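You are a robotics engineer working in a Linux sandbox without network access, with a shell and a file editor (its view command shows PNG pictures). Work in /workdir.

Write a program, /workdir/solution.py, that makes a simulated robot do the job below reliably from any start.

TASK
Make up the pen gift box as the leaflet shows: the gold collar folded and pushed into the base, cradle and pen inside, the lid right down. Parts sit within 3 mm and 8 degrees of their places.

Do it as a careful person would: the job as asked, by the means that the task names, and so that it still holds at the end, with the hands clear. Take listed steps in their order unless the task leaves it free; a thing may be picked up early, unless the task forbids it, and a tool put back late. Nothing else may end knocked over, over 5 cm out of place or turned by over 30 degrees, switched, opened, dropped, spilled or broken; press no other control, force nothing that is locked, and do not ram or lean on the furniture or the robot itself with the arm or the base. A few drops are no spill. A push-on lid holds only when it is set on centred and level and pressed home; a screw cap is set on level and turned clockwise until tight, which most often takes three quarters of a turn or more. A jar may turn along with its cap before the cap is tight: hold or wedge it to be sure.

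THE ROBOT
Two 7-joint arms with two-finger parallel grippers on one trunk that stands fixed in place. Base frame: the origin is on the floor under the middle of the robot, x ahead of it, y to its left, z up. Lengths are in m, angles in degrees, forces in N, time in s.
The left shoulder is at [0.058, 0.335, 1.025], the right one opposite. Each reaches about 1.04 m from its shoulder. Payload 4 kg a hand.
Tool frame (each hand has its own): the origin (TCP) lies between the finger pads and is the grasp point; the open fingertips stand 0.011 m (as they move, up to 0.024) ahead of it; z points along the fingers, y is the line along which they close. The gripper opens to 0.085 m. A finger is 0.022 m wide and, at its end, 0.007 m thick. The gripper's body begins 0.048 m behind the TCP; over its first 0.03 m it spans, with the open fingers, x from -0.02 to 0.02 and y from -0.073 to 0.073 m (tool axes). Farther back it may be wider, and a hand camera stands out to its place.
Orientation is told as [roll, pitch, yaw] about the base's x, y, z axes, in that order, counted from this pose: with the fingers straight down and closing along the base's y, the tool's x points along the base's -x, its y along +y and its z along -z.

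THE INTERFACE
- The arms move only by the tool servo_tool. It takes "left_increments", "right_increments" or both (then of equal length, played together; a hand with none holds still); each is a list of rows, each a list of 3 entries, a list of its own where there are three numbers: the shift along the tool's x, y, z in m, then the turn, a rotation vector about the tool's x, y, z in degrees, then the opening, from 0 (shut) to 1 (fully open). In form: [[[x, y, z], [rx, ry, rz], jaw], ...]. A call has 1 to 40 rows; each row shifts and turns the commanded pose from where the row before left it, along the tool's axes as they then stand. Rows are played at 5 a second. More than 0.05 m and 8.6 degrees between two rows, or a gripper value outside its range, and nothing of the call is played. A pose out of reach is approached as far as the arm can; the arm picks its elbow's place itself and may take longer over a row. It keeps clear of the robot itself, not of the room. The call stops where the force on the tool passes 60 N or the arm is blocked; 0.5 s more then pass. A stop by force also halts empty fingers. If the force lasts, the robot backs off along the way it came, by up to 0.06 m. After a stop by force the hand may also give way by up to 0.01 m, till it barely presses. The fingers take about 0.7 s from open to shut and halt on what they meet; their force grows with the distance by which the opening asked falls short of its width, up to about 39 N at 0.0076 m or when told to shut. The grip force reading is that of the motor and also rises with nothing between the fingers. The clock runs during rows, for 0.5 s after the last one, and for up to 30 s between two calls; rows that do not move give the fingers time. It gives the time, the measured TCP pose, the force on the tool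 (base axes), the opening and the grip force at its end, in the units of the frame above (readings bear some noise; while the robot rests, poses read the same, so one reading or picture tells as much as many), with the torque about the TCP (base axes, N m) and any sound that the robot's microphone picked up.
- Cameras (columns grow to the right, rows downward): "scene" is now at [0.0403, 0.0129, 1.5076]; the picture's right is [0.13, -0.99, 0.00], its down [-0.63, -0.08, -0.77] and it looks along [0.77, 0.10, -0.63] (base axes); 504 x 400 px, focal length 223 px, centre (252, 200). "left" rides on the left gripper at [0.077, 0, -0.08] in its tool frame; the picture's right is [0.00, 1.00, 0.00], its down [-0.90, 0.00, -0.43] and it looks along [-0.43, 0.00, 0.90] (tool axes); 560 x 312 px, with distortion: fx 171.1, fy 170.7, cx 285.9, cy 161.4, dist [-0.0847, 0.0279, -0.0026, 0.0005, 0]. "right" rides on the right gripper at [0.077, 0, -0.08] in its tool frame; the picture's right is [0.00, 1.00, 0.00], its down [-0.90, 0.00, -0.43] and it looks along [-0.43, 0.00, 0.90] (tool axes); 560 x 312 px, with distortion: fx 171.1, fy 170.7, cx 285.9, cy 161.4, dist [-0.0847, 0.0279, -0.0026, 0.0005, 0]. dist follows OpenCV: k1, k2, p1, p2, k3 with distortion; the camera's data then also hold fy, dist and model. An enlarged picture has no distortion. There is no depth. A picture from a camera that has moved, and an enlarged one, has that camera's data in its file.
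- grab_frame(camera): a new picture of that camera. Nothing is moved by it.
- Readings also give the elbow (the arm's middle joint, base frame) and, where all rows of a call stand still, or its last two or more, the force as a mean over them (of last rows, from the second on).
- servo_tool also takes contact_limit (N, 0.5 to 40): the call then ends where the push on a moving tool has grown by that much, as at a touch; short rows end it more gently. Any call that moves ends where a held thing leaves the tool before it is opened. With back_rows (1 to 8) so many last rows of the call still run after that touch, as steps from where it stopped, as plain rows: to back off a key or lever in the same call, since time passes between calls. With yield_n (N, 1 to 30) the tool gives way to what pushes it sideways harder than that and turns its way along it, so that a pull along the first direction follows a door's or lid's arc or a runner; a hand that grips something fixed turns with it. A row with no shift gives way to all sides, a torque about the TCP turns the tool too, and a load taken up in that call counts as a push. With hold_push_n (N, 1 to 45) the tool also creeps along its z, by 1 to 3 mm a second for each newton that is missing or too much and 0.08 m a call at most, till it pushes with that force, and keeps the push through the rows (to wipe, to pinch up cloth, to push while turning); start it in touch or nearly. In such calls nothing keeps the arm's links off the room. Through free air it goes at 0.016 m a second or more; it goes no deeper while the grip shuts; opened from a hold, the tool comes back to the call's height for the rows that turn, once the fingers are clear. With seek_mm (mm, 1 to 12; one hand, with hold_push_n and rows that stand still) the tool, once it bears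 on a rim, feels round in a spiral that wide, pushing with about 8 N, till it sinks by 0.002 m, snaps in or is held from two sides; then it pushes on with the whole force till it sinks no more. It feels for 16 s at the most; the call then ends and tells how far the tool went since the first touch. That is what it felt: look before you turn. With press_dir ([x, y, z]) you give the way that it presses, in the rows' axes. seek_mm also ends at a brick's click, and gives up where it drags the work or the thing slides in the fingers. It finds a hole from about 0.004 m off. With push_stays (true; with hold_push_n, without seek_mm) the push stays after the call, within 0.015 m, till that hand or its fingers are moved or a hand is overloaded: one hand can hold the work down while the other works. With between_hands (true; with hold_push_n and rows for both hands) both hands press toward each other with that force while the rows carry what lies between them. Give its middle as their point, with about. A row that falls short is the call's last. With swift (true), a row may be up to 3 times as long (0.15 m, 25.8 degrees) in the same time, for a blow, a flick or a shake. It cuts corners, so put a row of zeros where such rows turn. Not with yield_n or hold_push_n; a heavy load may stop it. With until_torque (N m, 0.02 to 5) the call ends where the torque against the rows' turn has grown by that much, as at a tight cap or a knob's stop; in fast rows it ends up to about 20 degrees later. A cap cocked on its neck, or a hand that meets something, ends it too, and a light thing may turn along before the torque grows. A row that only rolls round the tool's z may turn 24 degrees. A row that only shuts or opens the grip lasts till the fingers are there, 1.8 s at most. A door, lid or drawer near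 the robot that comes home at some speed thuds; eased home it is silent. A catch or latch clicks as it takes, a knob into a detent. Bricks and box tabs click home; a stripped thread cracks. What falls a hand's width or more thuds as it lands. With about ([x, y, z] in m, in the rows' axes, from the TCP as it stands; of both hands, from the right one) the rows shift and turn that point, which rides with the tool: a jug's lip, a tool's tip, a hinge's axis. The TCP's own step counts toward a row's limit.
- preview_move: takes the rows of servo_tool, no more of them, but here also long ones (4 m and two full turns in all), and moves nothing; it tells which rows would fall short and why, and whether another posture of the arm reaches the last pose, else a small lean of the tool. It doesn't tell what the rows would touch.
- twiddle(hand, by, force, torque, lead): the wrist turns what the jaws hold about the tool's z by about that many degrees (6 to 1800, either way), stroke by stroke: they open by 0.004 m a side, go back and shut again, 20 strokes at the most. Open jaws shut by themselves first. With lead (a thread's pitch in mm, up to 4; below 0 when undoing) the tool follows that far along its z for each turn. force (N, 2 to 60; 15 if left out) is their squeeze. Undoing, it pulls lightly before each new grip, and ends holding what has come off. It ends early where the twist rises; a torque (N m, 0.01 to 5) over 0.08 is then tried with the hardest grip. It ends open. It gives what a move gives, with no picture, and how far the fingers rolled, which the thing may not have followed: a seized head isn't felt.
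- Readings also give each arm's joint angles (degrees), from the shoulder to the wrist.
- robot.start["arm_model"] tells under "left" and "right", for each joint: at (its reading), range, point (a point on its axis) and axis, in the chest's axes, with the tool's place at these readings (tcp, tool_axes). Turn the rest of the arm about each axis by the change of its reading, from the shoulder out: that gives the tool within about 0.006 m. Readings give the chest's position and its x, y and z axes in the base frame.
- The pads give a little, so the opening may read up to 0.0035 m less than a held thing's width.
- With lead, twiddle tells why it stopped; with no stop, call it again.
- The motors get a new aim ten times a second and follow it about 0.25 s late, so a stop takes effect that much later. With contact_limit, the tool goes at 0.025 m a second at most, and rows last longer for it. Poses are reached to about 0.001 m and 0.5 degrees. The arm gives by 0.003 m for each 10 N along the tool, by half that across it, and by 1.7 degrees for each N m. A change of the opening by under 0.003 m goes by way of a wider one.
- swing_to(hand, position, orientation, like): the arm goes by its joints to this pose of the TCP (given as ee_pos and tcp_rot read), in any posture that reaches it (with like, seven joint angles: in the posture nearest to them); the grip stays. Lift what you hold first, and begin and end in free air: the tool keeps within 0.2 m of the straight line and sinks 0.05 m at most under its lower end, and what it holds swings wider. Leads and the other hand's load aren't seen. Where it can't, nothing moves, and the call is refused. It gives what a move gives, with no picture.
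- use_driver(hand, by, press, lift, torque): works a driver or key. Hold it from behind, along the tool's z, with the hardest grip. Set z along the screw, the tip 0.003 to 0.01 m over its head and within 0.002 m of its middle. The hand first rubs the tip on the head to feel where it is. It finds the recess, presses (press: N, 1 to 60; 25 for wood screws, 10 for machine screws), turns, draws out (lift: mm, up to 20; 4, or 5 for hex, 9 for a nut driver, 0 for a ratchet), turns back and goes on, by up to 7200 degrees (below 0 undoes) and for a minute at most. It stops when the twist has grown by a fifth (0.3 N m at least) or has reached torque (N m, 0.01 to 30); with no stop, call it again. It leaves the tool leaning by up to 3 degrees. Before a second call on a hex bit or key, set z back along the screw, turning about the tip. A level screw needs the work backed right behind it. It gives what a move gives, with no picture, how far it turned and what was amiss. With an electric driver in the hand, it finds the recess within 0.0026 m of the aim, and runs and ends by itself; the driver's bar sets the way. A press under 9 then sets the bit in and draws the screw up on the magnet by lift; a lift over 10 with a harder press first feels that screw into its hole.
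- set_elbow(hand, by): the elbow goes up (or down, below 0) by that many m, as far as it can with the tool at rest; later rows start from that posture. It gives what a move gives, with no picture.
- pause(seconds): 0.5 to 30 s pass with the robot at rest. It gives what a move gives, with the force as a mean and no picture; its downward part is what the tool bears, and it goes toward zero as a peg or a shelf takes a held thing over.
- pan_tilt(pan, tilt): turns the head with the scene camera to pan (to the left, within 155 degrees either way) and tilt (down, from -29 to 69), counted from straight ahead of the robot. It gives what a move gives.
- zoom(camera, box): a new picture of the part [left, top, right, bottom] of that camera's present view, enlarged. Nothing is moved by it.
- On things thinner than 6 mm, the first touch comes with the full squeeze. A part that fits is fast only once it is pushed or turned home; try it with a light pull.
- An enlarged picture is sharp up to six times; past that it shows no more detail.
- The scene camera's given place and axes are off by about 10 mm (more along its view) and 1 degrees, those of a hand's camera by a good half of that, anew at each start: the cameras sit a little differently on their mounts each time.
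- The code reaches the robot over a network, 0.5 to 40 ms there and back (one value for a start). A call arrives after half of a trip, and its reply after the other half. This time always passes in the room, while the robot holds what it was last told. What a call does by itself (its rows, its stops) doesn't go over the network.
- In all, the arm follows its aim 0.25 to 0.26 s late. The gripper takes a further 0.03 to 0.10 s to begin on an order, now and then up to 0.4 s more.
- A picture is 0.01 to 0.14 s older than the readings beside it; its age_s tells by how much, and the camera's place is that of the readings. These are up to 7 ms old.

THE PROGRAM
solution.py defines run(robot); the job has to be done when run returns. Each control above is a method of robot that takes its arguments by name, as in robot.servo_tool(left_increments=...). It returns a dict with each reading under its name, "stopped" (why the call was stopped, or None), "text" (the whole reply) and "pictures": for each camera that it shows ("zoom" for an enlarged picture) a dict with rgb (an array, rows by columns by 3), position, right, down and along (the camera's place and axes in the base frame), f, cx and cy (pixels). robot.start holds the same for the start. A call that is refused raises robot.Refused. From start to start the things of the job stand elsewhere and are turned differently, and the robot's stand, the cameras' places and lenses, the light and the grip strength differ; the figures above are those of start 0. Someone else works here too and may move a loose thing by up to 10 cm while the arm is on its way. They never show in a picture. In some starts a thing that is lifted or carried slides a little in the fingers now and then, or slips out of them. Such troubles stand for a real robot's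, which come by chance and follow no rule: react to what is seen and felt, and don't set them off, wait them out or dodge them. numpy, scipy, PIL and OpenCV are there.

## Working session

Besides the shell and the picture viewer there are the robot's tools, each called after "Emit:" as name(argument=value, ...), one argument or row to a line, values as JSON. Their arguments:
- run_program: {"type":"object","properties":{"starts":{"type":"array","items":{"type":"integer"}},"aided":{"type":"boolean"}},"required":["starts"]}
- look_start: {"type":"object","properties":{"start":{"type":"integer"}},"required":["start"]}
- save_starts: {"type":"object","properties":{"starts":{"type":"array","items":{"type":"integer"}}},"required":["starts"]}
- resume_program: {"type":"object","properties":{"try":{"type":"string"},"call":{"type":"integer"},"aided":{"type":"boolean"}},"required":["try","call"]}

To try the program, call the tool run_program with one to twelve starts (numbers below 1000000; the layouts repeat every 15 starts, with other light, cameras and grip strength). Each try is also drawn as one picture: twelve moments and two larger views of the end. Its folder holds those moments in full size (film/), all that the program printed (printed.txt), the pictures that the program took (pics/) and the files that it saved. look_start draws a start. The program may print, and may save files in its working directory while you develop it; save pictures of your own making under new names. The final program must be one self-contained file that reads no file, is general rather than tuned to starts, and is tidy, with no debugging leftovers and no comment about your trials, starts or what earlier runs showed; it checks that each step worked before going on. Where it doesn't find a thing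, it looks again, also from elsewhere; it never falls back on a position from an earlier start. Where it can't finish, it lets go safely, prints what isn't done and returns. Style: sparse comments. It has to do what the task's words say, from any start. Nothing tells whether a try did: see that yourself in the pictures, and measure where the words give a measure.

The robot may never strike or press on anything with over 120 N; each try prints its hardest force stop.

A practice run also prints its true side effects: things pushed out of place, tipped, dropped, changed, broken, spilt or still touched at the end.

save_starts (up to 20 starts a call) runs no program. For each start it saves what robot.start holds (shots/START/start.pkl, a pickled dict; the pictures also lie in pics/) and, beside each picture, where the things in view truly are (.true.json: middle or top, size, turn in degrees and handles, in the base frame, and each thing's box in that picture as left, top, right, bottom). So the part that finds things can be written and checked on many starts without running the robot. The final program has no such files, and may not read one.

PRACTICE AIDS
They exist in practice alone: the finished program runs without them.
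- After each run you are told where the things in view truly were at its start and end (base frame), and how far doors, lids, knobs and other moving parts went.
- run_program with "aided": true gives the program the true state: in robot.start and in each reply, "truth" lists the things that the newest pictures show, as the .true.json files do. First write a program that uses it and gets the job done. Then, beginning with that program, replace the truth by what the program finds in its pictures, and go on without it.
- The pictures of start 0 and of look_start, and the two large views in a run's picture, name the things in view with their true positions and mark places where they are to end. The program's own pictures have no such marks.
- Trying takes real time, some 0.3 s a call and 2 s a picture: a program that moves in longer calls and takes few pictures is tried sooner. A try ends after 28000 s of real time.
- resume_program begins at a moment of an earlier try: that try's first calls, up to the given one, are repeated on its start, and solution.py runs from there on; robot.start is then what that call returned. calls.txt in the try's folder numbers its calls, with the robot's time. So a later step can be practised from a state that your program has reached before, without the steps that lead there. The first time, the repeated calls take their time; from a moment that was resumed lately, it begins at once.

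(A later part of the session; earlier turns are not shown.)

```bash
cd /workdir; sed -n 108,146p dev/src/50_bench.py; echo -------; sed -n 1,300p dev/src/60_job.py
```

```text
        name, form = guess.name, np.array(guess.kind.play)
        z, roll, pitch = {'pen': (0.003, 0, 3), 'collar': (0.007, 1, 1)}.get(name, (0.0004, 0, 0))
        close, boxed = views[-1].camera.name != 'scene', self.on_box(name, guess.p)
        level = guess if z > 0.001 or boxed else Thing(name, [*guess.p[:2], self.table], spin(guess.yaw * Z), guess.form)
        found = fit(views, level, [0.01, 0.01, z, roll, pitch, 8, *form], reach)
        if close and min(found.matches) < 0.75 and len(form):
            found = best_of([found, fit(views, level, [0.01, 0.01, z, roll, pitch, 8, *4 * form], reach)])
        if close and found.match < 0.8 and name in (*SEATS, self.box):
            roll, heights = 12 * (name != 'pen'), (0.012, RIM) if boxed else (0.012,)
            starts = [level.nudged([0, 0, height + self.table - level.p[2], 0, tilt]) for height in heights for tilt in (0, -12, 12)]
            loose = best_of(fit(views, start, [0.015, 0.015, 0.012, roll, 10, 8, *form], 0.02) for start in [guess] + starts)
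            if loose.match > max(0.7, found.match + 0.15):
                found = loose
        if not top_fits(views[-1], found):
            found.match = 0.0
        DBG.fit('', views, found)  #DBG
        return found

    def spots(self, name, view, near=None, count=3):
        """Places and yaws where a view shows a patch like the thing."""
        kind, z = KINDS[name], self.table + (BLOCK_HEIGHT if name == 'collar' else KINDS[name].height / 2)
        grid = self.grid(z) if near is None else level_grid([*near[:2], z], (0.22, 0.22), self.CELL)
        taken = [thing.p for other, thing in self.things.items() if other != name and {name, other} <= {'base', 'lid'}]
        return [(p, yaw) for p, yaw in sightings(view, kind.colours, kind.length, kind.width, grid, self.top[self.cells(grid)] > 0, count)
                if all(np.linalg.norm((p - other)[:2]) > 0.025 for other in taken)]

    def detect(self, name, view, near=None):
        """The best match for a thing in a view, or None."""
        turns = (0, 180) if name == 'collar' and self.bends.any() else (0,)
        found = [self.refine([view], self.lying(name, p, yaw + turn, SEATS[name] if self.on_box(name, p) else BLOCK_HEIGHT * (name == 'collar')))
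                 for p, yaw in self.spots(name, view, near) for turn in turns]
        return best_of(thing for thing in found if thing.match > (0.35 if name == 'rest' else 0.5))

    def nearest(self, place):
        return min([arm for arm in self.arms if not arm.load], key=lambda arm: np.linalg.norm(place - arm.shoulder))

    def find(self, name):
        """A thing as last seen; if it is missing, the hands' cameras look for it in the likely places and then all over."""
        if name not in self.things:
-------
class Job(Bench):
    """The steps of the leaflet."""
    CREASED, SPRUNG, HELD, PINCH = 40, 53, 60, 0.034

    def __init__(self, robot):
        super().__init__(robot)
        self.measured = None

    def placing_reach(self, box):
        """The reach that the worse hand has to spare when it sets something into the box."""
        lean = box.facing(Y).yaw
        return min(arm.spare_reach(box.p + Z * 0.11, downward(lean + 90 + 90 * arm.side, 25)) for arm in self.arms)

    def tray_reach(self, place):
        """The reach to spare when both hands hold the tray over a place."""
        if abs(wrap(place.yaw - 90, 180)) > 35:
            return -1.0
        tray = Thing('collar', place.p + Z * 0.05, place.facing(Y).R, [self.HELD] * 4)
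        return min(arm.spare_reach(*self.pinch_pose(arm, tray, k)) for arm, k in zip(self.arms, (2, 3)))

    def working_reach(self, box):
        """The reach to spare for the next work on the box where it stands."""
        if abs(wrap(box.yaw - 90, 180)) > 35 or box.lean > 2 or box.p[2] > self.table + 0.004:
            return -1.0
        if box.name != 'base':
            return self.placing_reach(box)
        pressing = max(arm.spare_reach(box.p + Z * 0.06, downward(box.facing(Y).yaw - 90, 12)) for arm in self.arms)
        return min(pressing, self.tray_reach(box))

    def handy(self, spot):
        """The reach to spare at a new place for a thing: what is needed, and what is wished for."""
        placing = self.placing_reach(spot)
        return (self.working_reach(spot) - 0.01, placing - 0.025) if spot.name == self.box else (placing + 0.1, 0)

    def shift(self, name):
        """Moves a thing to a free place within easy reach."""
        spot = self.free_spot(name, self.handy)
        if name == self.box:
            self.measured = None
        arm = self.take(name, self.approach(name, spot))
        self.put_down(arm, spot)
        if name == self.box:
            self.measure_box(arm)
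        self.park(arm)

    def seated(self, name):
        box = self.things[self.box]
        return Thing(name, box.at(Z * SEATS[name]), box.R)

    def measure(self, name, arm):
        """Measures a thing from two places; gives the views."""
        views = []
        self.park(self.rig.other(arm))
        for _ in range(6):
            self.things.update({part: self.seated(part) for part in self.packed})
            self.look_from(arm, self.things[name].p + Z * 0.02, 0, 42 if views else 14)
            views = self.sight(name, arm, views)
            if len(views) == 2:
                return views
        raise Setback(f'the {name} does not lie still')

    def measure_box(self, arm):
        """Measures the box and what is in it."""
        views = self.measure(self.box, arm)
        for view in views:
            view.about = view.others(self.box) + solids(self.box, self.things[self.box].parts())
        for name in self.packed:
            self.things[name] = fit(views, self.seated(name), [0.003, 0.001, 0.001, 0, 2, 1, *KINDS[name].play], 0.005)
            DBG.fit('packed', views, self.things[name])  #DBG
        self.measured = self.things[self.box]
        self.aim_scene(self.measured)

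    def box_stands(self, view, within=0.0025):
        """Whether the scene camera shows the box where it was measured."""
        box = self.measured
        if not box or box is not self.things.get(self.box):
            return False
        seen = fit([view], box, [0.008, 0.008, 0, 0, 0, 4], 0.008)
        DBG.say('stands', seen.match, (seen.p - box.p) * 1e3, wrap(seen.yaw - box.yaw, 180))  #DBG
        return seen.match > 0.45 and np.linalg.norm(seen.p - box.p) < within and abs(wrap(seen.yaw - box.yaw)) < 2

    def hides_box(self, name):
        """Whether a part has come to lie across the box where that was last measured."""
        hidden, place = self.box not in self.things, self.last_place(name)
        if self.measured is None or place is None or not self.measured.covers(place, 0.1) or (name in ('cradle', 'pen') and not hidden):
            return False
        box = self.things.setdefault(self.box, self.measured)
        across = any(box.covers(point, -0.004) for point in self.find(name).spread(0.9))
        if hidden and not across:
            self.lose(self.box, box.p)
        return across

    def put_aside(self, name):
        if name != 'collar':
            self.shift(name)
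        elif self.creased():
            self.shift_tray()
        else:
            place = self.tray_place()
            arm = self.take_blank()
            arm.origin = place
            self.put_back(arm)

    def prepare(self, name):
        """Looks over the table before a part goes in, and sees to it that the box stands measured and within reach."""
        loose = [part for part in SEATS if part not in self.packed and self.box in ('base', 'base' if part == 'collar' else 'box')]
        self.survey(self.box, *loose, 'rest')
        stands = self.box_stands(self.overview)
        if not stands and name in loose and self.hides_box(name):
            self.put_aside(name)
            self.survey(self.box, *loose, 'rest')
        for _ in range(4):
            box = self.find(self.box)
            if self.working_reach(box) < 0.003:
                self.shift(self.box)
            elif not stands:
                self.measure_box(self.nearest(box.p))
            else:
                return
            stands = True
        raise Setback('the box does not stay within reach')

    def goal_for(self, name):
        """The place of a part: under the middle of the collar's top edges, or for the pen in its cradle."""
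        box = self.things[self.box]
        if name == 'pen':
            shift = (self.things['cradle'].p - box.p) @ box.R * [0.5, 0.5, 0]
        else:
            edges = [crease + axes[:, 0] * FLAP for crease, axes in (flap_frame(k, box.form[k]) for k in range(4))]
            shift = [(edges[2][0] + edges[3][0]) / 2, (edges[0][1] + edges[1][1]) / 2]
        return self.seated(name).nudged(shift)

    def fetch(self, name):
        grip = self.approach(name, self.goal_for(name))
        if grip.blocker in (self.box, *SEATS):
            self.shift(grip.blocker)
            grip = self.approach(name, self.goal_for(name))
        arm = self.take(name, grip)
        if abs(arm.load.R[1, 0]) > sin(3):
            raise Setback(f'the {name} sits askew in the fingers')
        return arm

    def hover(self, arm):
        """Holds the load just over its place, and gives the tool pose at that place."""
        name, height, top = arm.load.name, self.CARRY, KINDS[self.box].height
        for _ in range(7):
            goal = self.turned_for(arm, arm.load, self.goal_for(name))
            p, R = arm.load.hand_for(goal)
            if arm.spare_reach(p + Z * (top - SEATS[name]), R) < -0.004:
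                raise Setback('the box is out of reach')
            arm.travel(p + Z * (height - SEATS[name]), R)
            view = self.picture('scene', np.r_[self.things[self.box].points(), arm.carried.points()], 0.02)
            if not self.box_stands(view):
                arm.travel(arm.p + Y * arm.side * 0.26 + Z * (self.CARRY + 0.02 - height), R)
                self.measure_box(self.rig.other(arm))
                self.park(self.rig.other(arm))
                height = self.CARRY
                continue
            self.check_load(arm, view)
            before, (p, R) = (p, R), arm.load.hand_for(goal)
            if np.linalg.norm(p - before[0]) < 0.002 and np.linalg.norm(turn_of(R @ before[1].T)) < 1.5 and height < self.CARRY:
                break
            height = top + 0.012
        else:
            raise Setback(f'the {name} does not come to rest over the box')
        arm.move(p + Z * (top + 0.004 - SEATS[name]), R, rows=2)
        arm.settle(0.0005, 4)
        return p, R

    def presser(self, thing, height, gap):
        """A hand, brought over the thing, and its pose with both fingertips on the long axis at that height."""
        arms = sorted(self.arms, key=lambda arm: -arm.side * thing.p[1])
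        options = [(arm, downward(thing.facing(Y).yaw - 90, tilt)) for tilt in (0, 6, 12) for arm in arms]
        arm, R = next((option for option in options if option[0].spare_reach(thing.p + Z * 0.07, option[1]) > 0), options[-2])
        self.park(self.rig.other(arm))
        p = thing.p + Z * height + R[:, 0] * (0.011 if R[2, 0] > 0.01 else 0) - R[:, 2] * fingertip(gap)
        self.rise(arm, 0.1)
        arm.travel(np.r_[p[:2], self.table + 0.12], R, gap)
        return arm, p, R

    def pinch_pose(self, arm, collar, k, bend=None, out=PINCH):
        """The tool pose that pinches a flap over its top edge."""
        crease, axes = collar.flap(k, bend)
        return crease + axes[:, 0] * out, frame(-axes[:, 0], axes[:, 1] * (arm.side if k < 2 else -arm.side))

    def wall_pose(self, collar, k, bend, back=0.088):
        """The tool pose that pinches a long wall from its end."""
        crease, axes = collar.flap(k, bend)
        away = np.sign(collar.flap(k, 0)[1][0, 0])
        return crease + axes[:, 0] * 0.021 - collar.R[:, 0] * back, frame(collar.R[:, 0], axes[:, 0] * away)

    def creased(self):
        return min(self.find('collar').form[2:]) > 20

    def plan_edge_grip(self, collar, arms):
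        options = []
        for arm, way, tilt in product(arms, (1, -1), (0, 14)):
            turned = collar.facing(collar.R[:, 0] * way)
            crease, axes = turned.flap(2)
            R = downward(turned.yaw + 180, tilt)
            edge = crease + axes[:, 0] * 0.021
            p = edge - R[:, 2] * (fingertip(0.047) - 0.009)
            p[2] = max(p[2], self.table + fingertip(0.047) * cos(tilt) + 0.011 * sin(tilt))
            swing = wrap(bearing(R[:, 0]) - bearing(p - arm.shoulder))
            spare = arm.spare_reach(p + Z * 0.05, R)
            if turned.form[2] < 20 and spare > 0 and abs(swing) < 130:
                depth, _ = self.crowding(p + finger_points(0.064) @ R.T, 'collar', 'support')
                options.append((tilt / 14 + abs(swing) / 90 + max(0, 0.03 - spare) * 30 + 1200 * depth, arm, p, R, turned))
        if not options:
            raise Setback('no tab of the collar is within reach')
        return min(options, key=lambda option: option[0])[1:]

    def take_blank(self):
        """Grips a flat end tab across its edges and lifts the collar."""
        views = []
        for _ in range(7):
            arm, p, R, collar = self.plan_edge_grip(self.things['collar'], [arm] if views else self.arms)
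            if len(views) == 2:
                break
            self.park(self.rig.other(arm))
            self.rise(arm, 0.07)
            arm.travel(p + Z * (0.05 if views else 0.11), R, 0.064)
            views = self.sight('collar', arm, views)
        else:
            raise Setback('the collar does not lie still')
        arm.travel(p + Z * 0.022, R)
        self.grasp(arm, p, R, collar)
        arm.move(arm.p + Z * 0.05, step=0.012)
        return arm

    def tray_place(self):
        """A place where both hands reach the creased collar: on its block if that will do."""
        support = self.things['support']
        place = self.lying('collar', support.p, support.yaw, BLOCK_HEIGHT)
        if self.tray_reach(place) > 0.01 and not self.crowding(place.spread(), 'support', 'collar')[1]:
            return place
        return self.free_spot('collar', lambda spot: (self.tray_reach(spot) - 0.01, 0))

    def plan_wall_grip(self, collar, place):
        options = []
        for arm, way in product(self.arms, (1, -1)):
            tray = collar.facing(way * collar.R[:, 0])
            poses = [self.pinch_pose(arm, at, 0, tray.form[0], 0.04) for at in (tray, place.facing(Y))]
            spare = min(arm.spare_reach(p + lift, R) for p, R in poses for lift in (0, Z * 0.05 - R[:, 2] * 0.04))
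            if spare > 0:
                p, R = poses[0]
                options.append((abs(wrap(bearing(R[:, 0]) - bearing(p - arm.shoulder))) + max(0, 0.04 - spare) * 3000, arm, p, R, tray))
        if not options:
            raise Setback('no wall of the collar is within reach')
        return min(options, key=lambda option: option[0])[1:]

    def line_up(self, arm, p, R):
        """Brings the fingers in front of a flap that is to be pinched at this pose."""
        self.rise(arm, 0.1)
        arm.travel(p - R[:, 2] * 0.04 + Z * 0.05, R, 0.016)
        arm.raise_elbow(self.table + 0.4)
        arm.move(p - R[:, 2] * 0.04, R)

    def shift_tray(self):
        """Moves the creased collar by a long wall to where both hands reach it."""
        place = self.tray_place()
        arm, p, R, tray = self.plan_wall_grip(self.things['collar'], place)
        self.park(self.rig.other(arm))
        self.line_up(arm, p, R)
        self.pinch(arm, p, R)
        arm.carry(tray)
        arm.origin = place
        del self.things['collar']
        arm.move(arm.within_reach(p + Z * 0.05, R), step=0.012)
        arm.carry(self.see_collar(arm.carried, [arm]))
        self.put_back(arm)

    def take_tray(self):
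        """Pinches both tabs of the creased collar where it lies; gives the tray."""
        for _ in range(3):
            self.measure('collar', self.nearest(self.things['collar'].p))
            tray = self.things['collar'].facing(Y)
            poses = {arm: self.pinch_pose(arm, tray, k, out=0.04) for arm, k in zip(self.arms, (2, 3))}
            fingers = np.vstack([p + finger_points(0.016) @ R.T for p, R in poses.values()])
            if self.tray_reach(tray) > 0 and tray.lean < 6 and not self.crowding(fingers, 'collar', 'support')[1]:
                break
            self.shift_tray()
        else:
            raise Setback('the collar does not come within reach of both hands')
        for arm in self.arms:
            self.line_up(arm, *poses[arm])
        for arm in self.arms:
            self.pinch(arm, *poses[arm])
            arm.origin = tray
        del self.things['collar']
        return self.carry_tray(tray, tray, 0.05, 0.012)

    def see_collar(self, guess, arms, *more_views):
        """Measures the collar in the hands; it may droop from the tab at its +x end."""
        views = [*more_views, *[self.picture(arm.name, guess.points(), 0.015) for arm in arms]]
        play = (0.004, 0.003, 0.004, 3, 5, 2, 8, 8, 5, 5)
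        collar = fit(views, guess, play, 0.012)
        if collar.match < 0.75:
            collar = best_of([collar] + [fit(views, guess.nudged([0, 0, -0.0016 * droop, 0, -droop]), play, 0.02) for droop in (-10, 0, 10, 20)])
        DBG.fit('held', views, collar)  #DBG
```

```bash
cd /workdir; sed -n 300,600p dev/src/60_job.py
```

```text
        DBG.fit('held', views, collar)  #DBG
        if collar.match < 0.5:
            raise Setback('the collar does not sit in the fingers')
        self.bends = collar.form
        return collar

    def present(self, holder, station):
        """Holds the collar's floor at the station."""
        for _ in range(3):
            if not holder.gripping:
                raise Setback('the collar has slipped out')
            collar = self.see_collar(holder.carried, [holder])
            holder.carry(collar)
            if np.linalg.norm(collar.at(-X * HINGE_X) - station.at(-X * HINGE_X)) < 0.0025 and np.linalg.norm(collar.p - station.p) < 0.002:
                break
            holder.sync()
            holder.move(*holder.load.hand_for(station), rows=3)
            holder.move(rows=1)
        return collar

    def pinch(self, arm, p, R):
        arm.settle(0.001)
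        arm.move(p, R, step=0.015)
        arm.move(gap=0.0, rows=5)
        arm.move(rows=2)
        DBG.say('pinch', arm.name, arm.width, arm.force, self.rig.other(arm).force)  #DBG
        if not 0.0006 < arm.width < 0.004:
            raise Setback('the fingers missed the card')

    def crease_wall(self, holder, worker, collar, k):
        start = collar.form[k]
        worker.move(*self.wall_pose(collar, k, start, 0.135), 0.032)
        self.pinch(worker, *self.wall_pose(collar, k, start))
        bends = [*np.linspace(start, 112, 19)[1:], *np.linspace(112, 60, 8)[1:]]
        holder.load.form[k] = self.bends[k] = self.SPRUNG
        self.rig.play({worker: [(*self.wall_pose(collar, k, bend), 0.0) for bend in bends]})
        worker.move(gap=0.017, rows=3)
        worker.move(worker.p - collar.R[:, 0] * 0.06)

    def crease_tabs(self, holder, worker, collar):
        """Takes a tab in each hand and bends both; gives the tray as it then hangs."""
        worker.move(*self.pinch_pose(worker, collar, 3, out=0.078), 0.036)
        self.pinch(worker, *self.pinch_pose(worker, collar, 3))
        worker.carry(collar)
        worker.origin, holder.load = holder.origin, None
        holder.move(gap=0.068, rows=3)
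        holder.move(holder.p + Z * 0.04)
        seen = self.see_collar(collar.nudged([0, 0, -0.005, 0, 3.5, 0, 0, 0, -3.5, 3.5]), [holder])
        holder.move(holder.p + collar.R[:, 0] * 0.05)
        holder.travel(*self.pinch_pose(holder, seen, 2, out=0.09), 0.036)
        holder.raise_elbow(self.table + 0.4)
        self.pinch(holder, *self.pinch_pose(holder, seen, 2))
        holder.carry(seen)
        holder.move(*self.pinch_pose(holder, collar, 2, seen.form[2]), rows=3)
        turns = [(seen.form[2], collar.form[3]), (55, 115), (115, 55), (self.HELD, self.HELD)]
        bends = np.vstack([np.linspace(a, b, int(np.abs(np.subtract(a, b)).max() / 5) + 2)[1:] for a, b in zip(turns, turns[1:])])
        self.bends = np.r_[collar.form[:2], self.SPRUNG, self.SPRUNG]
        tray = Thing('collar', collar.p, collar.R, [*collar.form[:2], self.HELD, self.HELD])
        try:
            self.rig.play({arm: [(*self.pinch_pose(arm, collar, k, bend), 0.0) for bend in bends[:, k - 2]] for arm, k in ((holder, 2), (worker, 3))})
        finally:
            for arm in self.arms:
                arm.carry(tray)
        DBG.say('swept', holder.force, worker.force)  #DBG
        return tray

    def carry_tray(self, tray, place, height, step=0.02):
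        """Moves both hands together so that the tray comes to a height over a place."""
        p, R = place.p + Z * height, place.facing(tray.R[:, 0]).R
        turn = turn_of(R @ tray.R.T)
        n = int(max(np.linalg.norm(p - tray.p) / step, np.linalg.norm(turn) / 4)) + 1
        for arm in self.arms:
            arm.carry(tray)
        self.rig.play({arm: [(tray.p + (p - tray.p) * t + spin(turn * t) @ (arm.p - tray.p), spin(turn * t) @ arm.R, arm.gap)
                             for t in [*np.arange(1, n + 1) / n, 1.0]] for arm in self.arms})
        return tray.placed(p, R)

    def release_tray(self, tray):
        self.things['collar'] = Thing('collar', tray.p, tray.R, [*tray.form[:2], self.SPRUNG, self.SPRUNG])
        for arm in self.arms:
            arm.load = None
        self.rig.play({arm: arm.line(gap=0.017, rows=4) for arm in self.arms})
        self.rig.play({arm: arm.line(arm.p - arm.R[:, 2] * 0.05, rows=4) for arm in self.arms})

    def off_centre(self, tray):
        """How far the worse end of the tray is beside its place over the base."""
        base = self.things['base'].facing(tray.R[:, 0])
        return max(np.abs((tray.at(end) - base.at(end)) @ base.R)[:2].max() for end in (X * HINGE_X, -X * HINGE_X))

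    def set_tray(self, tray):
        base = self.things['base']
        tray = self.carry_tray(tray, base, 0.085)
        for height in (0.05, 0.03, 0.03, 0.03):
            tray = self.carry_tray(tray, base, height)
            if not self.box_stands(self.picture('scene', base.points(), 0.04), 0.007):
                raise Setback('the base has been moved')
            tray = self.see_collar(tray, self.arms)
            if height < 0.04 and self.off_centre(tray) < 0.001:
                break
        self.release_tray(self.carry_tray(tray, base, BASE_HEIGHT, 0.004))

    def fold_collar(self):
        """Creases all four walls in the air; gives the tray, held by both tabs."""
        holder = self.take_blank()
        worker = self.rig.other(holder)
        station = Thing('collar', [0.6, 0, self.table + 0.144], spin(90 * holder.side * Z))
        holder.travel(*holder.load.hand_for(station))
        p, R = self.wall_pose(station, 0, 0, 0.17)
        worker.travel(p + Z * 0.04, R, 0.032)
        collar = self.present(holder, station)
        for k in sorted((0, 1), key=lambda k: station.flap(k, 0)[0][0]):
            for _ in range(3):
                if collar.form[k] < self.CREASED:
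                    self.crease_wall(holder, worker, collar, k)
                    collar = self.present(holder, station)
        return self.crease_tabs(holder, worker, collar)

    def press_collar(self):
        base = self.things[self.box]
        arm, bottom, _ = self.presser(base, FLOOR + CARD, 0.076)
        if self.box == 'base':
            tray = self.things['collar'] = self.see_collar(self.things['collar'], [arm])
            DBG.say('on rim', self.off_centre(tray), tray.lean, DBG.where('base', 'collar'))  #DBG
            if self.off_centre(tray) > 0.0025 or abs(tray.R[2, 1]) > sin(2.3):
                raise Setback('the collar does not sit squarely on the base')
        arm.move(bottom + Z * 0.026, step=0.02)
        arm.settle(0.001)
        short = arm.lower(bottom, 17, 0.016)
        DBG.say('pressed', short, arm.force, arm.width, (arm.pos-bottom)*1e3, DBG.where('base'))  #DBG
        arm.move(np.r_[bottom[:2], arm.pos[2] + 0.012], step=0.006)
        self.rise(arm, 0.12)
        if short > 0.006:
            raise Setback('the collar did not go down')
        for name in ('base', 'collar'):
            self.things.pop(name, None)
        self.box, self.things['box'] = 'box', Thing('box', base.p, base.R)
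        self.measure_box(arm)
        if short > 0.003 or self.measured.form[4:].mean() > 0.0025:
            raise Setback('the collar is not right down')

    def collar_step(self):
        self.prepare('collar')
        if self.box == 'base':
            self.set_tray(self.take_tray() if self.creased() else self.fold_collar())
        self.press_collar()

    def confirm(self, name, arm):
        """Measures whether a part lies in its place, and counts it as packed if so."""
        self.packed = [part for part in self.packed if part != name] + [name]
        self.measure_box(arm)
        part, seat = self.things[name], self.seated(name)
        if part.match < 0.55 or part.lean > 1.5 or np.hypot(*(part.p - seat.p)[:2]) > 0.0026:
            self.packed.remove(name)
            self.lose(name, seat.p)
        return name in self.packed

    def pack(self, name, insert):
        self.prepare(name)
        place = self.last_place(name)
        if place is not None and self.on_box(name, place) and self.confirm(name, self.nearest(place)):
            return
        if not self.confirm(name, insert()):
            raise Setback(f'the {name} is not in its place')

    def insert_cradle(self):
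        arm = self.fetch('cradle')
        for _ in range(4):
            p, R = self.hover(arm)
            short = arm.lower(p, 8, 0.008)
            DBG.say('cradle down', (arm.pos - p) * 1e3, arm.force)  #DBG
            if short < 0.008:
                self.let_go(arm, 0.0033)
                return arm
            arm.move(p + Z * self.CARRY, step=0.015)
        raise Setback('the cradle does not go in')

    def over_ridge(self, p, R):
        """The position raised until the fingertips clear the cradle, which would cling to them."""
        lowest = (p + finger_points(PEN_WIDTH) @ R.T)[:, 2].min()
        return p + Z * max(0.0, self.seated('cradle').p[2] + RIDGE_HEIGHT + 0.0015 - lowest)

    def slide_pen(self):
        """Draws a pen that lies too far along the cradle to the middle of it."""
        goal = self.goal_for('pen')
        _, arm, p, R, _, _ = self.approach('pen', goal)
        pen, p = self.things['pen'], self.over_ridge(p, R)
        arm.travel(p + Z * 0.025, R, PEN_WIDTH + 0.004)
        self.grasp(arm, p, R, pen)
        arm.move(arm.p + Z * 0.002)
        arm.move(arm.p + (goal.p - pen.p) * [1, 1, 0], rows=3)
        return arm

    def insert_pen(self):
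        off = (self.find('pen').p - self.seated('pen').p) @ self.things[self.box].R
        if all(np.abs(off) < (0.012, 0.004, 0.007)):
            arm = self.slide_pen()
        else:
            arm = self.fetch('pen')
            p, R = self.hover(arm)
            p = self.over_ridge(p, R)
            arm.move(p + Z * 0.004, rows=3)
            arm.settle(0.0005)
            if arm.lower(p, 2.5) > 0.0015:
                arm.move(arm.pos + Z * 0.002, rows=2)
            DBG.say('pen down', (arm.pos - p) * 1e3, arm.force, DBG.where('pen', 'cradle'))  #DBG
        self.let_go(arm, 0.0033)
        return arm

    def insert_lid(self, arm):
        for _ in range(4):
            p, R = self.hover(arm)
            short = arm.lower(p, 13, 0.012)
            DBG.say('lid push', (arm.pos - p) * 1e3, arm.force, arm.read('torque'))  #DBG
            if short < 0.004:
                return self.let_go(arm)
            arm.move(p + Z * 0.04, step=0.01)
        raise Setback('the lid does not go on')

    def lid_step(self):
        self.prepare('lid')
        if self.box == 'box':
            self.insert_lid(self.fetch('lid'))
            box = self.things['box']
            self.box, self.packed = 'closed', []
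            self.things = {'closed': Thing('closed', box.p, box.R)}
        arm, top, _ = self.presser(self.things['closed'], BASE_HEIGHT + LID_HEIGHT, 0.076)
        arm.move(top + Z * 0.014, step=0.02)
        short = arm.lower(top - Z * 0.003, 12, 0.008) - 0.003
        DBG.say('lid press', short, arm.force, arm.read('torque'))  #DBG
        self.rise(arm, 0.1)
        self.measure_box(arm)
        if short > 0.003 or self.measured.form[0] > 0.003:
            raise Setback('the lid is not right down')

    def recover(self):
        """Frees the hands: what they still hold is set down, what they have lost is noted."""
        for arm in self.arms:
            arm.sync()
        bearer = max(self.arms, key=lambda arm: (bool(arm.load), arm.gripping))
        if bearer.load:
            held, holders = bearer.carried, [arm for arm in self.arms if arm.gripping]
            if len(holders) == 2 and all(arm.load for arm in holders):
                self.put_tray_back(held)
            elif holders:
                carrier = bearer if bearer.gripping else holders[0]
                carrier.carry(held)
                carrier.origin = bearer.origin
                self.release(self.rig.other(carrier))
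                self.put_back(carrier)
            else:
                self.lose(held.name, held.p)
        for arm in self.arms:
            self.release(arm)

    def release(self, arm):
        if arm.load or arm.gap == 0:
            self.let_go(arm, 0.016 if arm.gap == 0 else 0.0033)
        self.park(arm)

    def put_tray_back(self, tray):
        place = self.tray_place()
        tray = self.carry_tray(tray, tray, max(0.0, self.table + 0.07 - tray.p[2]))
        tray = self.carry_tray(tray, place, 0.06)
        self.release_tray(self.carry_tray(tray, place, 0.004, 0.008))

    def work(self):
        steps = {'measuring the table': self.calibrate,
                 'collar': self.collar_step,
                 'cradle': lambda: self.pack('cradle', self.insert_cradle),
                 'pen': lambda: self.pack('pen', self.insert_pen),
                 'lid': self.lid_step}
        left, setbacks = list(steps), 0
        while left and setbacks < 8:
            try:
                if setbacks:
                    self.recover()
                DBG.step(left[0])  #DBG
                steps[left[0]]()
                DBG.say('DONE', left[0], DBG.where('base', 'collar', 'cradle', 'pen', 'lid'))  #DBG
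                left, setbacks = left[1:], 0
            except Setback as why:
                print(f'{left[0]}: {why}')
                DBG.trace()  #DBG
                setbacks += 1
        with suppress(Setback):
            self.recover()
        print('Not done: ' + ', '.join(left) if left else 'The gift box is made up.')


def run(robot):
    DBG.begin(robot)  #DBG
    Job(robot).work()
    DBG.end()  #DBG
```

```bash
cd /workdir; cat dev/src/40_vision.py dev/src/90_debug.py; cat dev/faults.py dev/plan.py dev/sum.py dev/show.py
```

```text
TONES = {'lid': 'green', 'wood': 'card'}
Solid = namedtuple('Solid', 'name tone planes')


def solids(name, parts):
    return [Solid(name, TONES.get(colour, colour), ConvexHull(points).equations) for colour, points in parts]


class Camera:
    """What has been learnt about a camera: the table's colour in it, and how it sits off its given place."""

    def __init__(self, name):
        self.name, self.white, self.offset = name, None, np.zeros(6)


class View:
    """An undistorted picture, sorted into the colours of the parts, with the solids known to be about."""

    def __init__(self, camera, picture, about):
        self.camera, self.about = camera, about
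        self.origin = np.array(picture['position'], float)
        self.axes = np.array([picture['right'], picture['down'], picture['along']], float).T
        self.f, self.centre = picture['f'], np.array([picture['cx'], picture['cy']]) - 0.5
        self.rgb = np.array(picture['rgb'], np.float32)
        self.size = np.array(self.rgb.shape[1::-1])
        if camera.white is None:
            bright = self.rgb.max(2)
            grey = (self.rgb.min(2) > 0.68 * bright) & (bright > 0.55 * np.percentile(bright, 90))
            camera.white = np.median(self.rgb[grey], 0)
        tone = np.log((cv2.GaussianBlur(self.rgb, (0, 0), 0.7) + 4) / (camera.white + 4))
        rg, gb, level = tone[..., 0] - tone[..., 1], tone[..., 1] - tone[..., 2], np.exp(tone.max(2))

        def over(value, limit, soft=0.08):
            return np.clip(0.5 + (value - limit) / soft, 0, 1).astype(np.float32)

        self.maps = {
            'gold': over(gb, 0.40) * over(rg, 0.05) * over(-rg, -0.55),
            'card': over(gb, 0.22) * over(rg, 0.04) * over(-rg, -0.55),
            'wood': over(rg, 0.12) * over(-rg, -0.36) * over(gb, 0.15) * over(-gb, -0.42),
            'green': over(-rg, 0.15),
            'black': over(-level, -0.55) * over(rg - gb, 0.04, 0.06) * over(-rg, -0.2),
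            'red': over(rg, 0.5),
            'table': over(-np.hypot(rg, gb), -0.1) * over(level, 0.52),
        }
        self.maps['pen'] = np.maximum(self.maps['red'], self.maps['gold'])
        self.maps['lid'] = cv2.morphologyEx(self.maps['green'], cv2.MORPH_CLOSE, np.ones((5, 5)))

    def pose(self, extra=0.0):
        offset = self.camera.offset + extra
        return self.origin + self.axes @ offset[:3], self.axes @ spin(offset[3:])

    def project(self, points, extra=0.0):
        origin, axes = self.pose(extra)
        local = (points - origin) @ axes
        return local[..., :2] / np.maximum(local[..., 2:], 0.01) * self.f + self.centre

    def rays(self, pixels, extra=0.0):
        origin, axes = self.pose(extra)
        return origin, np.c_[(pixels - self.centre) / self.f, np.ones(len(pixels))] @ axes.T

    def shows(self, pixels, margin=0.0):
        return np.all((pixels >= margin) & (pixels <= self.size - 1 - margin), axis=-1)

    def sample(self, image, pixels):
        return cv2.remap(image, pixels.astype(np.float32), None, cv2.INTER_LINEAR, borderMode=cv2.BORDER_REPLICATE)

    def others(self, name):
        return [solid for solid in self.about if solid.name != name]

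    def first_hit(self, among, pixels, extra=0.0):
        """Which of the solids shows at each pixel (-1 for none), and how squarely it is seen there."""
        origin, rays = self.rays(pixels, extra)
        nearest, depth, facing = np.full(len(rays), -1), np.full(len(rays), np.inf), np.ones(len(rays))
        for k, (_, _, planes) in enumerate(among):
            slope, height = rays @ planes[:, :3].T, planes[:, :3] @ origin + planes[:, 3]
            with np.errstate(divide='ignore', invalid='ignore'):
                t = -height / slope
            entries = np.where(slope < 0, t, -np.inf)
            enter, leave = entries.max(1), np.where(slope > 0, t, np.inf).min(1)
            hit = (enter < leave) & (enter > 0) & (enter < depth)
            nearest[hit], depth[hit], facing[hit] = k, enter[hit], -slope[hit, entries[hit].argmax(1)]
        return nearest, facing

    def hidden(self, pixels):
        """Whether pixels lie outside the picture or on the robot."""
        robot = [solid for solid in self.about if solid.name == 'robot']
        return ~self.shows(pixels) | (self.first_hit(robot, pixels.reshape(-1, 2))[0] >= 0).reshape(pixels.shape[:-1])


def outline(view, name, parts, extra):
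    """Points on the visible colour borders: corner indices, share between them, outward normal, part and pixel; and their colours."""
    first, rows = 0, []
    for k, (_, points) in enumerate(parts):
        pixels = np.clip(view.project(points, extra), -3000, 3000)
        a = cv2.convexHull(pixels.astype(np.float32), returnPoints=False).ravel()
        b = np.roll(a, -1)
        edge = pixels[b] - pixels[a]
        length = np.linalg.norm(edge, axis=1) + 1e-9
        along = np.arange(1.0, length.sum(), 3.5)
        i = np.searchsorted(np.cumsum(length), along)
        t = 1 - (np.cumsum(length)[i] - along) / length[i]
        normal = edge[i, ::-1] * [1, -1] / length[i, None]
        rows.append(np.c_[first + a[i], first + b[i], t, normal, np.full(len(i), k), pixels[a[i]] + t[:, None] * edge[i]])
        first += len(points)
    rows = np.vstack(rows)
    rows = rows[view.shows(rows[:, 6:], 4)]
    normal, part, pixels = rows[:, 3:5], rows[:, 5].astype(int), rows[:, 6:]
    everything = solids(name, parts) + view.others(name)
    tones = np.array([solid.tone for solid in everything] + ['table'])
    probes = np.vstack([pixels + off * normal for off in (-0.3, -2.0, -4.0, -6.5, 0.5, 2.5)])
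    hits, facing = (found.reshape(6, -1) for found in view.first_hit(everything, probes, extra))
    own, inside, outside = tones[part], tones[hits[2:4]], tones[hits[4:]]
    broad = (tones[hits[1]] == own) & ((inside == own) | (inside == 'table')).all(0)
    glancing = (own == 'green') & (facing[0] < 0.17)
    visible = (hits[0] == part) & broad & ~glancing & ((outside != own) & (outside != 'robot')).all(0)
    colours = np.where((own == 'pen') & (outside == 'card').any(0), 'red', np.array([colour for colour, _ in parts])[part])
    return rows[visible], colours[visible]


def borders(view, colour, pixels, normal, reach):
    """How far along each normal the colour really ends (nan where it does not)."""
    steps = np.arange(-reach - 4, reach + 4.1, 0.5)
    lines = pixels[:, None] + steps[:, None] * normal[:, None]
    share = np.cumsum(view.sample(view.maps[colour], lines), 1)
    middle = np.arange(8, len(steps) - 8)
    drop = (share[:, middle - 1] - share[:, middle - 6] - share[:, middle + 5] + share[:, middle]) / 5
    drop[~view.shows(lines[:, middle], 2)] = 0
    best = np.argmax(drop - 0.25 * np.abs(steps[middle]) / reach, 1)
    each = np.arange(len(pixels))
    near = middle[best][:, None] + np.arange(-6, 7)
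    rgb = view.sample(view.rgb, lines)[each[:, None], near]
    beyond = rgb[:, -3:].mean(1) + 1
    contrast = rgb[:, :3].mean(1) - beyond
    if colour == 'card':  # its cut edges are lit brightly, so only the hue tells where it ends
        contrast -= beyond * ((contrast * beyond).sum(1) / (beyond * beyond).sum(1))[:, None]
    level = np.einsum('nsc,nc->ns', rgb, contrast)
    fall = np.maximum(level[:, :-2] - level[:, 2:], 0)
    fall = np.maximum(fall - 0.4 * fall.max(1, keepdims=True), 0) + 1e-9
    where = (fall * steps[near][:, 1:-1]).sum(1) / fall.sum(1)
    return np.where((drop[each, best] > 0.55) & (np.linalg.norm(contrast, axis=1) > 12), where, np.nan)


def fit(views, thing, play, reach=0.012, cameras=()):
    """Fits a thing's outline to views, within its play (m, degrees), along with the offsets of some cameras.

    The result carries match, the share of its outline that was found.
    """
    n = len(play)
    mount = {True: [0.012] * 3 + [1.2] * 3, False: [0.007] * 3 + [0.8] * 3}
    play = np.maximum(np.concatenate([play] + [mount[camera.name == 'scene'] for camera in cameras]), 1e-9)
    theta = np.zeros(len(play))

    def extra(view, theta):
        return theta[n:].reshape(-1, 6)[cameras.index(view.camera)] if view.camera in cameras else 0.0

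    def shape(theta):
        return thing.nudged(theta[:n]).parts()

    def corners(theta):
        points = np.vstack([points for _, points in shape(theta)])
        return [view.project(points, extra(view, theta)) for view in views]

    def across(marks, pixels):
        return np.concatenate([np.einsum('nc,nc->n', uv[m[:, 0].astype(int)] * (1 - m[:, 2:3]) + uv[m[:, 1].astype(int)] * m[:, 2:3], m[:, 3:5])
                               for m, uv in zip(marks, pixels)])

    for share in (1.0, 0.7, 0.4, 0.15, 0.0, 0.0):
        parts, marks, gaps, spans = shape(theta), [], [], []
        for view in views:
            span = int(np.clip(share * reach * view.f / np.linalg.norm(thing.p - view.origin), 3, 60))
            m, colours = outline(view, thing.name, parts, extra(view, theta))
            gap = np.full(len(m), np.nan)
            for colour in set(colours):
                own = colours == colour
                gap[own] = borders(view, colour, m[own, 6:], m[own, 3:5], span)
            marks.append(m)
            gaps.append(gap)
            spans.append(np.full(len(m), span))
        gap, span = np.concatenate(gaps), np.concatenate(spans)
        seen, counts = np.isfinite(gap), [len(m) for m in marks]
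        trust = np.repeat([0.25 if len(views) == 1 or view.camera.name != 'scene' else 0.08 for view in views], counts)
        start = across(marks, corners(theta))
        goal = start + np.nan_to_num(gap)
        J = np.array([(across(marks, corners(theta + 1e-3 * step)) - start) / 1e-3 for step in np.diag(play)]).T
        change = np.zeros(len(play))
        for scale in (0.8, 0.5, 0.3, 0.2, 0.2):
            miss = goal - start - J @ change
            weight = trust * seen / (1 + (miss / (scale * span)) ** 2) ** 2
            H = J.T @ (weight[:, None] * J) + np.eye(len(play))
            change += np.linalg.solve(H, J.T @ (weight * miss) - theta / play - change)
        theta += change * play
    result = thing.nudged(theta[:n])
    slack = [(0.0014 if view.camera.name == 'scene' else 0.0007) * view.f / np.linalg.norm(thing.p - view.origin) for view in views]
    hits = seen & (np.abs(goal - across(marks, corners(theta))) < np.repeat(np.maximum(slack, 1.3), counts))
    result.matches = [part.sum() / max(len(part), 15) for part in np.split(hits, np.cumsum(counts)[:-1])]
    result.match = hits.sum() / max(len(hits), 30)
    result.offsets = [camera.offset + more for camera, more in zip(cameras, theta[n:].reshape(-1, 6))]
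    result.dbg = (marks, gaps, hits, thing, play[:n], reach)  #DBG
    return result


def best_of(things):
    return max(things, key=lambda thing: thing.match, default=None)


def level_grid(middle, half, cell):
    x, y = (np.arange(-h, h, cell) for h in half)
    return np.stack(np.broadcast_arrays(middle[0] + x[:, None], middle[1] + y, middle[2]), -1)


def sightings(view, colours, length, width, grid, allowed=True, count=3):
    """The places and yaws on a level grid where a rectangle of these colours stands out best."""
    cell = grid[0, 1, 1] - grid[0, 0, 1]
    image = np.clip(sum(view.maps[colour] for colour in colours), 0, 1)
    pixels = view.project(grid)
    plan = np.where(~view.hidden(pixels) & allowed, view.sample(image, pixels), 0.25).astype(np.float32)
    reach = int((np.hypot(length, width) / 2 + 0.025) / cell)
    offsets = np.moveaxis(np.mgrid[-reach:reach + 1, -reach:reach + 1], 0, -1) * cell
    yaws, scores = np.arange(0, 180, 6), []
    for yaw in yaws:
        beyond = (np.abs(offsets @ spin(yaw * Z)[:2, :2]) - [length / 2, width / 2]).max(-1)
        inside, ring = beyond < 0, (beyond > 0.003) & (beyond < 0.018)
        kernel = inside / inside.sum() - 0.8 * ring / ring.sum()
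        scores.append(cv2.filter2D(plan, -1, kernel.astype(np.float32), borderType=cv2.BORDER_REPLICATE))
    scores = np.array(scores)
    best, found = scores.max(0), []
    while len(found) < count and best.max() > 0.3:
        i, j = np.unravel_index(best.argmax(), best.shape)
        yaw = yaws[scores[:, i, j].argmax()]
        found.append((grid[i, j].copy(), yaw))
        best[(np.abs((grid - grid[i, j]) @ spin(yaw * Z))[..., :2] < [length * 0.7, width / 2 + 0.012]).all(-1)] = 0
    return found


def top_fits(view, thing):
    """Tells the green things apart by their tops: the base is plain, the lid printed, the box lined with gold."""
    low, high = {'base': (0.8, 1), 'lid': (0.2, 0.8), 'closed': (0.2, 0.8), 'box': (0, 0.15)}.get(thing.name, (0, 1))
    pixels = view.project(thing.at(level_grid([0, 0, thing.kind.height], (0.06, 0.012), 0.002))).reshape(-1, 2)
    own = solids(thing.name, thing.parts())
    seen = view.shows(pixels) & (view.first_hit(own + view.others(thing.name), pixels)[0] < len(own))
    return seen.mean() < 0.5 or low <= view.sample(view.maps['green'], pixels[None, seen]).mean() <= high + 1e-6




import pickle, traceback, os, time
np.set_printoptions(precision=2, suppress=True, linewidth=200)
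class DBG:
    T = {}; n = 0; now = {}; calls = 0; rig = None; inhand = {}
    NAMES = {'base': 'pen box base', 'box': 'pen box base', 'closed': 'pen box base', 'collar': 'gold card collar', 'cradle': 'velvet pen cradle', 'pen': 'lacquer pen', 'lid': 'pen box lid', 'rest': 'pen rest'}
    @classmethod
    def begin(c, robot):
        c.T = {}; c.n = 0; c.calls = 0; c.inhand = {}; c.rig = None
        c.note(robot.start)
        plain = getattr(Rig, 'plain', Rig.call); Rig.plain = plain
        def call(rig, tool, **kw):
            r = plain(rig, tool, **kw); c.calls += 1; c.rig = rig
            c.note(r)
            if 'left_joint angles' in r and tool != 'zoom':
                with open('joints.txt', 'a') as f: f.write('%d %s L %s %s R %s %s\n' % (c.calls, c.stack().ljust(40), np.round(r['left_joint angles']).astype(int), np.round(np.array(r['left_ee_pos'])*1e3), np.round(r['right_joint angles']).astype(int), np.round(np.array(r['right_ee_pos'])*1e3)))
            if r['stopped'] and 'as much as was asked' not in r['stopped']: c.say('STOP', r['stopped'][:150], c.stack())
            for k in r:
                if 'sound' in k or 'heard' in k or 'microph' in k or ('out of reach' in k and tool != 'set_elbow'): c.say('NOTE', k, str(r[k])[:150], c.stack())
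            return r
        Rig.call = call
    @staticmethod
    def stack(): return '>'.join([f.name for f in traceback.extract_stack() if f.name not in ('call', 'play', 'run', 'work', '<module>', 'stack', 'note')][-4:])
    @classmethod
    def note(c, r):
        if 'clock' in r: c.now = r
        rig = c.rig
        held = {c.NAMES[a.load.name]: a for a in (rig.arms if rig else ()) if a.load}
        c.inhand = {k: v for k, v in c.inhand.items() if k in held and v[0] is held[k]}
        for o in r.get('truth') or []:
            name, old = o['name'], c.T.get(o['name'])
            if name in held:
                a = held[name]; rel = (np.array(o['centre'])-a.pos) @ a.axes*1e3
                if name in c.inhand and np.abs(rel-c.inhand[name][1]).max() > 2.5 and 'crease' not in c.stack():
                    c.say('SLIDE', name, c.inhand[name][1].round(1), '->', rel.round(1), 'tilt', o.get('tilt'), 'z', o['centre'][2], 'w', a.width, c.stack())
                c.inhand[name] = a, rel
            elif old and rig and 'wall' not in name and not ('pen box base' in held and name != 'pen box lid' and np.linalg.norm(np.subtract(o['centre'], held['pen box base'].pos)) < 0.06):
                d = np.linalg.norm(np.subtract(o['centre'], old['centre']))
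                near = min(np.linalg.norm(a.pos-old['centre']) for a in rig.arms)
                if d > 0.006 and 'press_collar' not in c.stack(): c.say('MOVED', name, old['centre'], old.get('yaw'), '->', o['centre'], o.get('yaw'), 'tilt', o.get('tilt'), 'hand %.2f' % near, c.stack())
            c.T[name] = o
    @classmethod
    def say(c, *a):
        with open('log.txt', 'a') as f: print('[%d %.0fs]' % (c.calls, c.now.get('clock', 0)), *[round(float(x), 4) if isinstance(x, float) else x for x in a], file=f)
    @classmethod
    def where(c, *names):
        return ' '.join('%s%s y%s t%s' % (n, o['centre'], o.get('yaw'), o.get('tilt')) for n in names for o in [c.T.get(c.NAMES[n])] if o)
    @classmethod
    def step(c, name): c.say('=====', name)
    @classmethod
    def trace(c):
        import sys
        c.say('SETBACK', sys.exc_info()[1], 'at', ' > '.join('%s:%d' % (f.name, f.lineno) for f in traceback.extract_tb(sys.exc_info()[2])))
    @classmethod
    def fit(c, tag, views, thing):
        key = thing.name; o = c.T.get(c.NAMES.get(key)); txt = ''
        scene = views[-1].camera.name == 'scene'
        if o:
            h = 0.00075 if key == 'collar' else o['size'][2]/2
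            e = (thing.at([0, 0, h])-o['centre'])*1e3
            txt = 'err %s yaw %.1f' % (e.round(1), wrap(thing.yaw-o['yaw'], 180))
            if key == 'collar': txt += ' walls %s' % {k.split()[3][0]: round(v['now']) for k, v in c.T.items() if 'wall' in k}
            if tag == 'held' and key != 'pen': txt += ' t%s' % o.get('tilt')
            if scene and np.hypot(*e[:2]) > 25 and thing.match < 0.4: return
        elif scene and thing.match < 0.3: return
        c.n += 1
        c.say('#%d' % c.n, key, tag, views[-1].camera.name, (thing.p*1e3).round(1), 'tilt', np.degrees(thing.R[2, :2]).round(1), np.r_[thing.form[:4]*(1e3 if key in ('closed', 'pen') else 1), thing.form[4:]*1e3].round(1) if len(thing.form) else '', 'm', np.array(thing.matches) if thing.match else 0, txt)
        pack = lambda t: (t.name, t.p, t.R, t.form)
        with open('fits.pkl', 'ab') as f: pickle.dump(dict(n=c.n, tag=tag, truth=dict(c.T), thing=pack(thing), guess=pack(thing.dbg[3]), play=thing.dbg[4], reach=thing.dbg[5],
            views=[dict(cam=(v.camera.name, v.camera.white, v.camera.offset.copy()), about=[tuple(s) for s in v.about], png=cv2.imencode('.png', v.rgb.astype(np.uint8))[1],
                        pic=dict(position=v.origin, right=v.axes[:, 0], down=v.axes[:, 1], along=v.axes[:, 2], f=v.f, cx=v.centre[0]+0.5, cy=v.centre[1]+0.5)) for v in views]), f)
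    @classmethod
    def end(c):
        c.say('end', 'cpu', time.process_time())
LAYOUT = {(0.816, -0.023): 12, (0.783, 0.039): 7, (0.817, 0.106): 1, (0.856, 0.149): 2, (0.816, 0.15): 4, (0.81, 0.165): 11, (0.801, -0.074): 14, (0.832, 0.013): 3}
class Faulty(Job):
    faults = set(); stop_after = None
    def once(self, name):
        if name in self.faults:
            self.faults.remove(name); DBG.say('FAULT', name); return True
    def drop(self, *arms):
        for gaps in ([a.width + 0.012 for a in arms], [a.gap for a in arms]):
            with suppress(Exception):
                self.rig.call('servo_tool', **{a.name + '_increments': [[[0, 0, 0], [0, 0, 0], min(1, g / OPEN)]] * 5 for a, g in zip(arms, gaps)})
        DBG.say('dropped', DBG.where('base', 'collar', 'cradle', 'pen', 'lid'))
        raise Setback('the held thing left the tool')
    def set_tray(self, tray):
        if self.once('putback'): raise Setback('injected')
        if self.once('traydrop'):
            base = self.things['base']
            self.carry_tray(tray, tray.placed((tray.p + base.p) / 2 * [1, 1, 0] + Z * self.table, tray.R), 0.08); self.drop(*self.arms)
        if self.once('onetab'):
            self.carry_tray(tray, self.things['base'], 0.085); self.drop(self.rig.left)
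        super().set_tray(tray)
    def carry_tray(self, tray, place, height, step=0.02):
        if step == 0.004 and self.once('offcentre'): place = place.nudged([0.001, 0.004])
        return super().carry_tray(tray, place, height, step)
    def take_blank(self):
        arm = super().take_blank()
        if self.once('flatdrop'):
            spot = self.free_spot('collar', lambda s: (arm.spare_reach(*arm.load.hand_for(s.facing(arm.carried.R[:, 0]))) - 0.02, 0))
            p, R = arm.load.hand_for(spot.facing(arm.carried.R[:, 0])); arm.travel(p + Z * 0.06, R); self.drop(arm)
        return arm
    def present(self, holder, station):
        if self.once('stationdrop') or (self.bends[:2].max() > 40 and self.once('halfdrop')): self.drop(holder)
        return super().present(holder, station)
    def check_load(self, arm, *views):
        if views and self.once(arm.load.name + 'drop'): self.drop(arm)
        super().check_load(arm, *views)
    def hover(self, arm):
        p, R = super().hover(arm)
        if self.once(arm.load.name + 'low'): self.drop(arm)
        if self.once(arm.load.name + 'off'):
            p = p + self.things[self.box].R[:, 0] * 0.004; arm.move(arm.p + self.things[self.box].R[:, 0] * 0.004)
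        return p, R
    def lid_step(self):
        if self.stop_after != 'pen': super().lid_step()
def run(robot):
    DBG.begin(robot)
    job = Faulty(robot)
    job.faults = set(PLAN[LAYOUT[tuple(DBG.T['pen box base']['centre'][:2])]])
    job.work()
    DBG.end()
PLAN = {7: ['onetab', 'pendrop'], 1: ['flatdrop', 'lidlow'], 4: ['traydrop', 'penoff', 'lidoff'], 3: ['stationdrop', 'liddrop'], 2: ['putback', 'cradleoff']}
import sys, glob, re
pat = sys.argv[2] if len(sys.argv) > 2 else 'SETBACK|MOVED|STOP|NOTE|DONE lid'
for d in sorted(glob.glob(f'/workdir/runs/{sys.argv[1]}*'), key=lambda d: (d.split('_start')[0], int(d.split('start')[1]))):
    print('--', d.split('/')[-1])
    try: L = [l for l in open(d+'/log.txt') if re.search(pat, l)]
    except OSError: continue
    for l in L[:int(sys.argv[3]) if len(sys.argv) > 3 else 12]: print('  ', l.rstrip()[:200])
import sys; sys.path.insert(0, '/workdir')
from dev.lib import *
ims, labels = [], []
for a in sys.argv[1:]:
    if ':' not in a: continue
    run, ns = a.split(':')
    for n in ns.split(','):
        views, t, f = replay(run, int(n))
        for v in views: ims.append(draw(v, [] if 'raw' in sys.argv else [t], 1.3, 'raw' not in sys.argv)); labels.append(f'{run} #{n} {t.name}')
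sheet(ims, 2, labels=labels)
```

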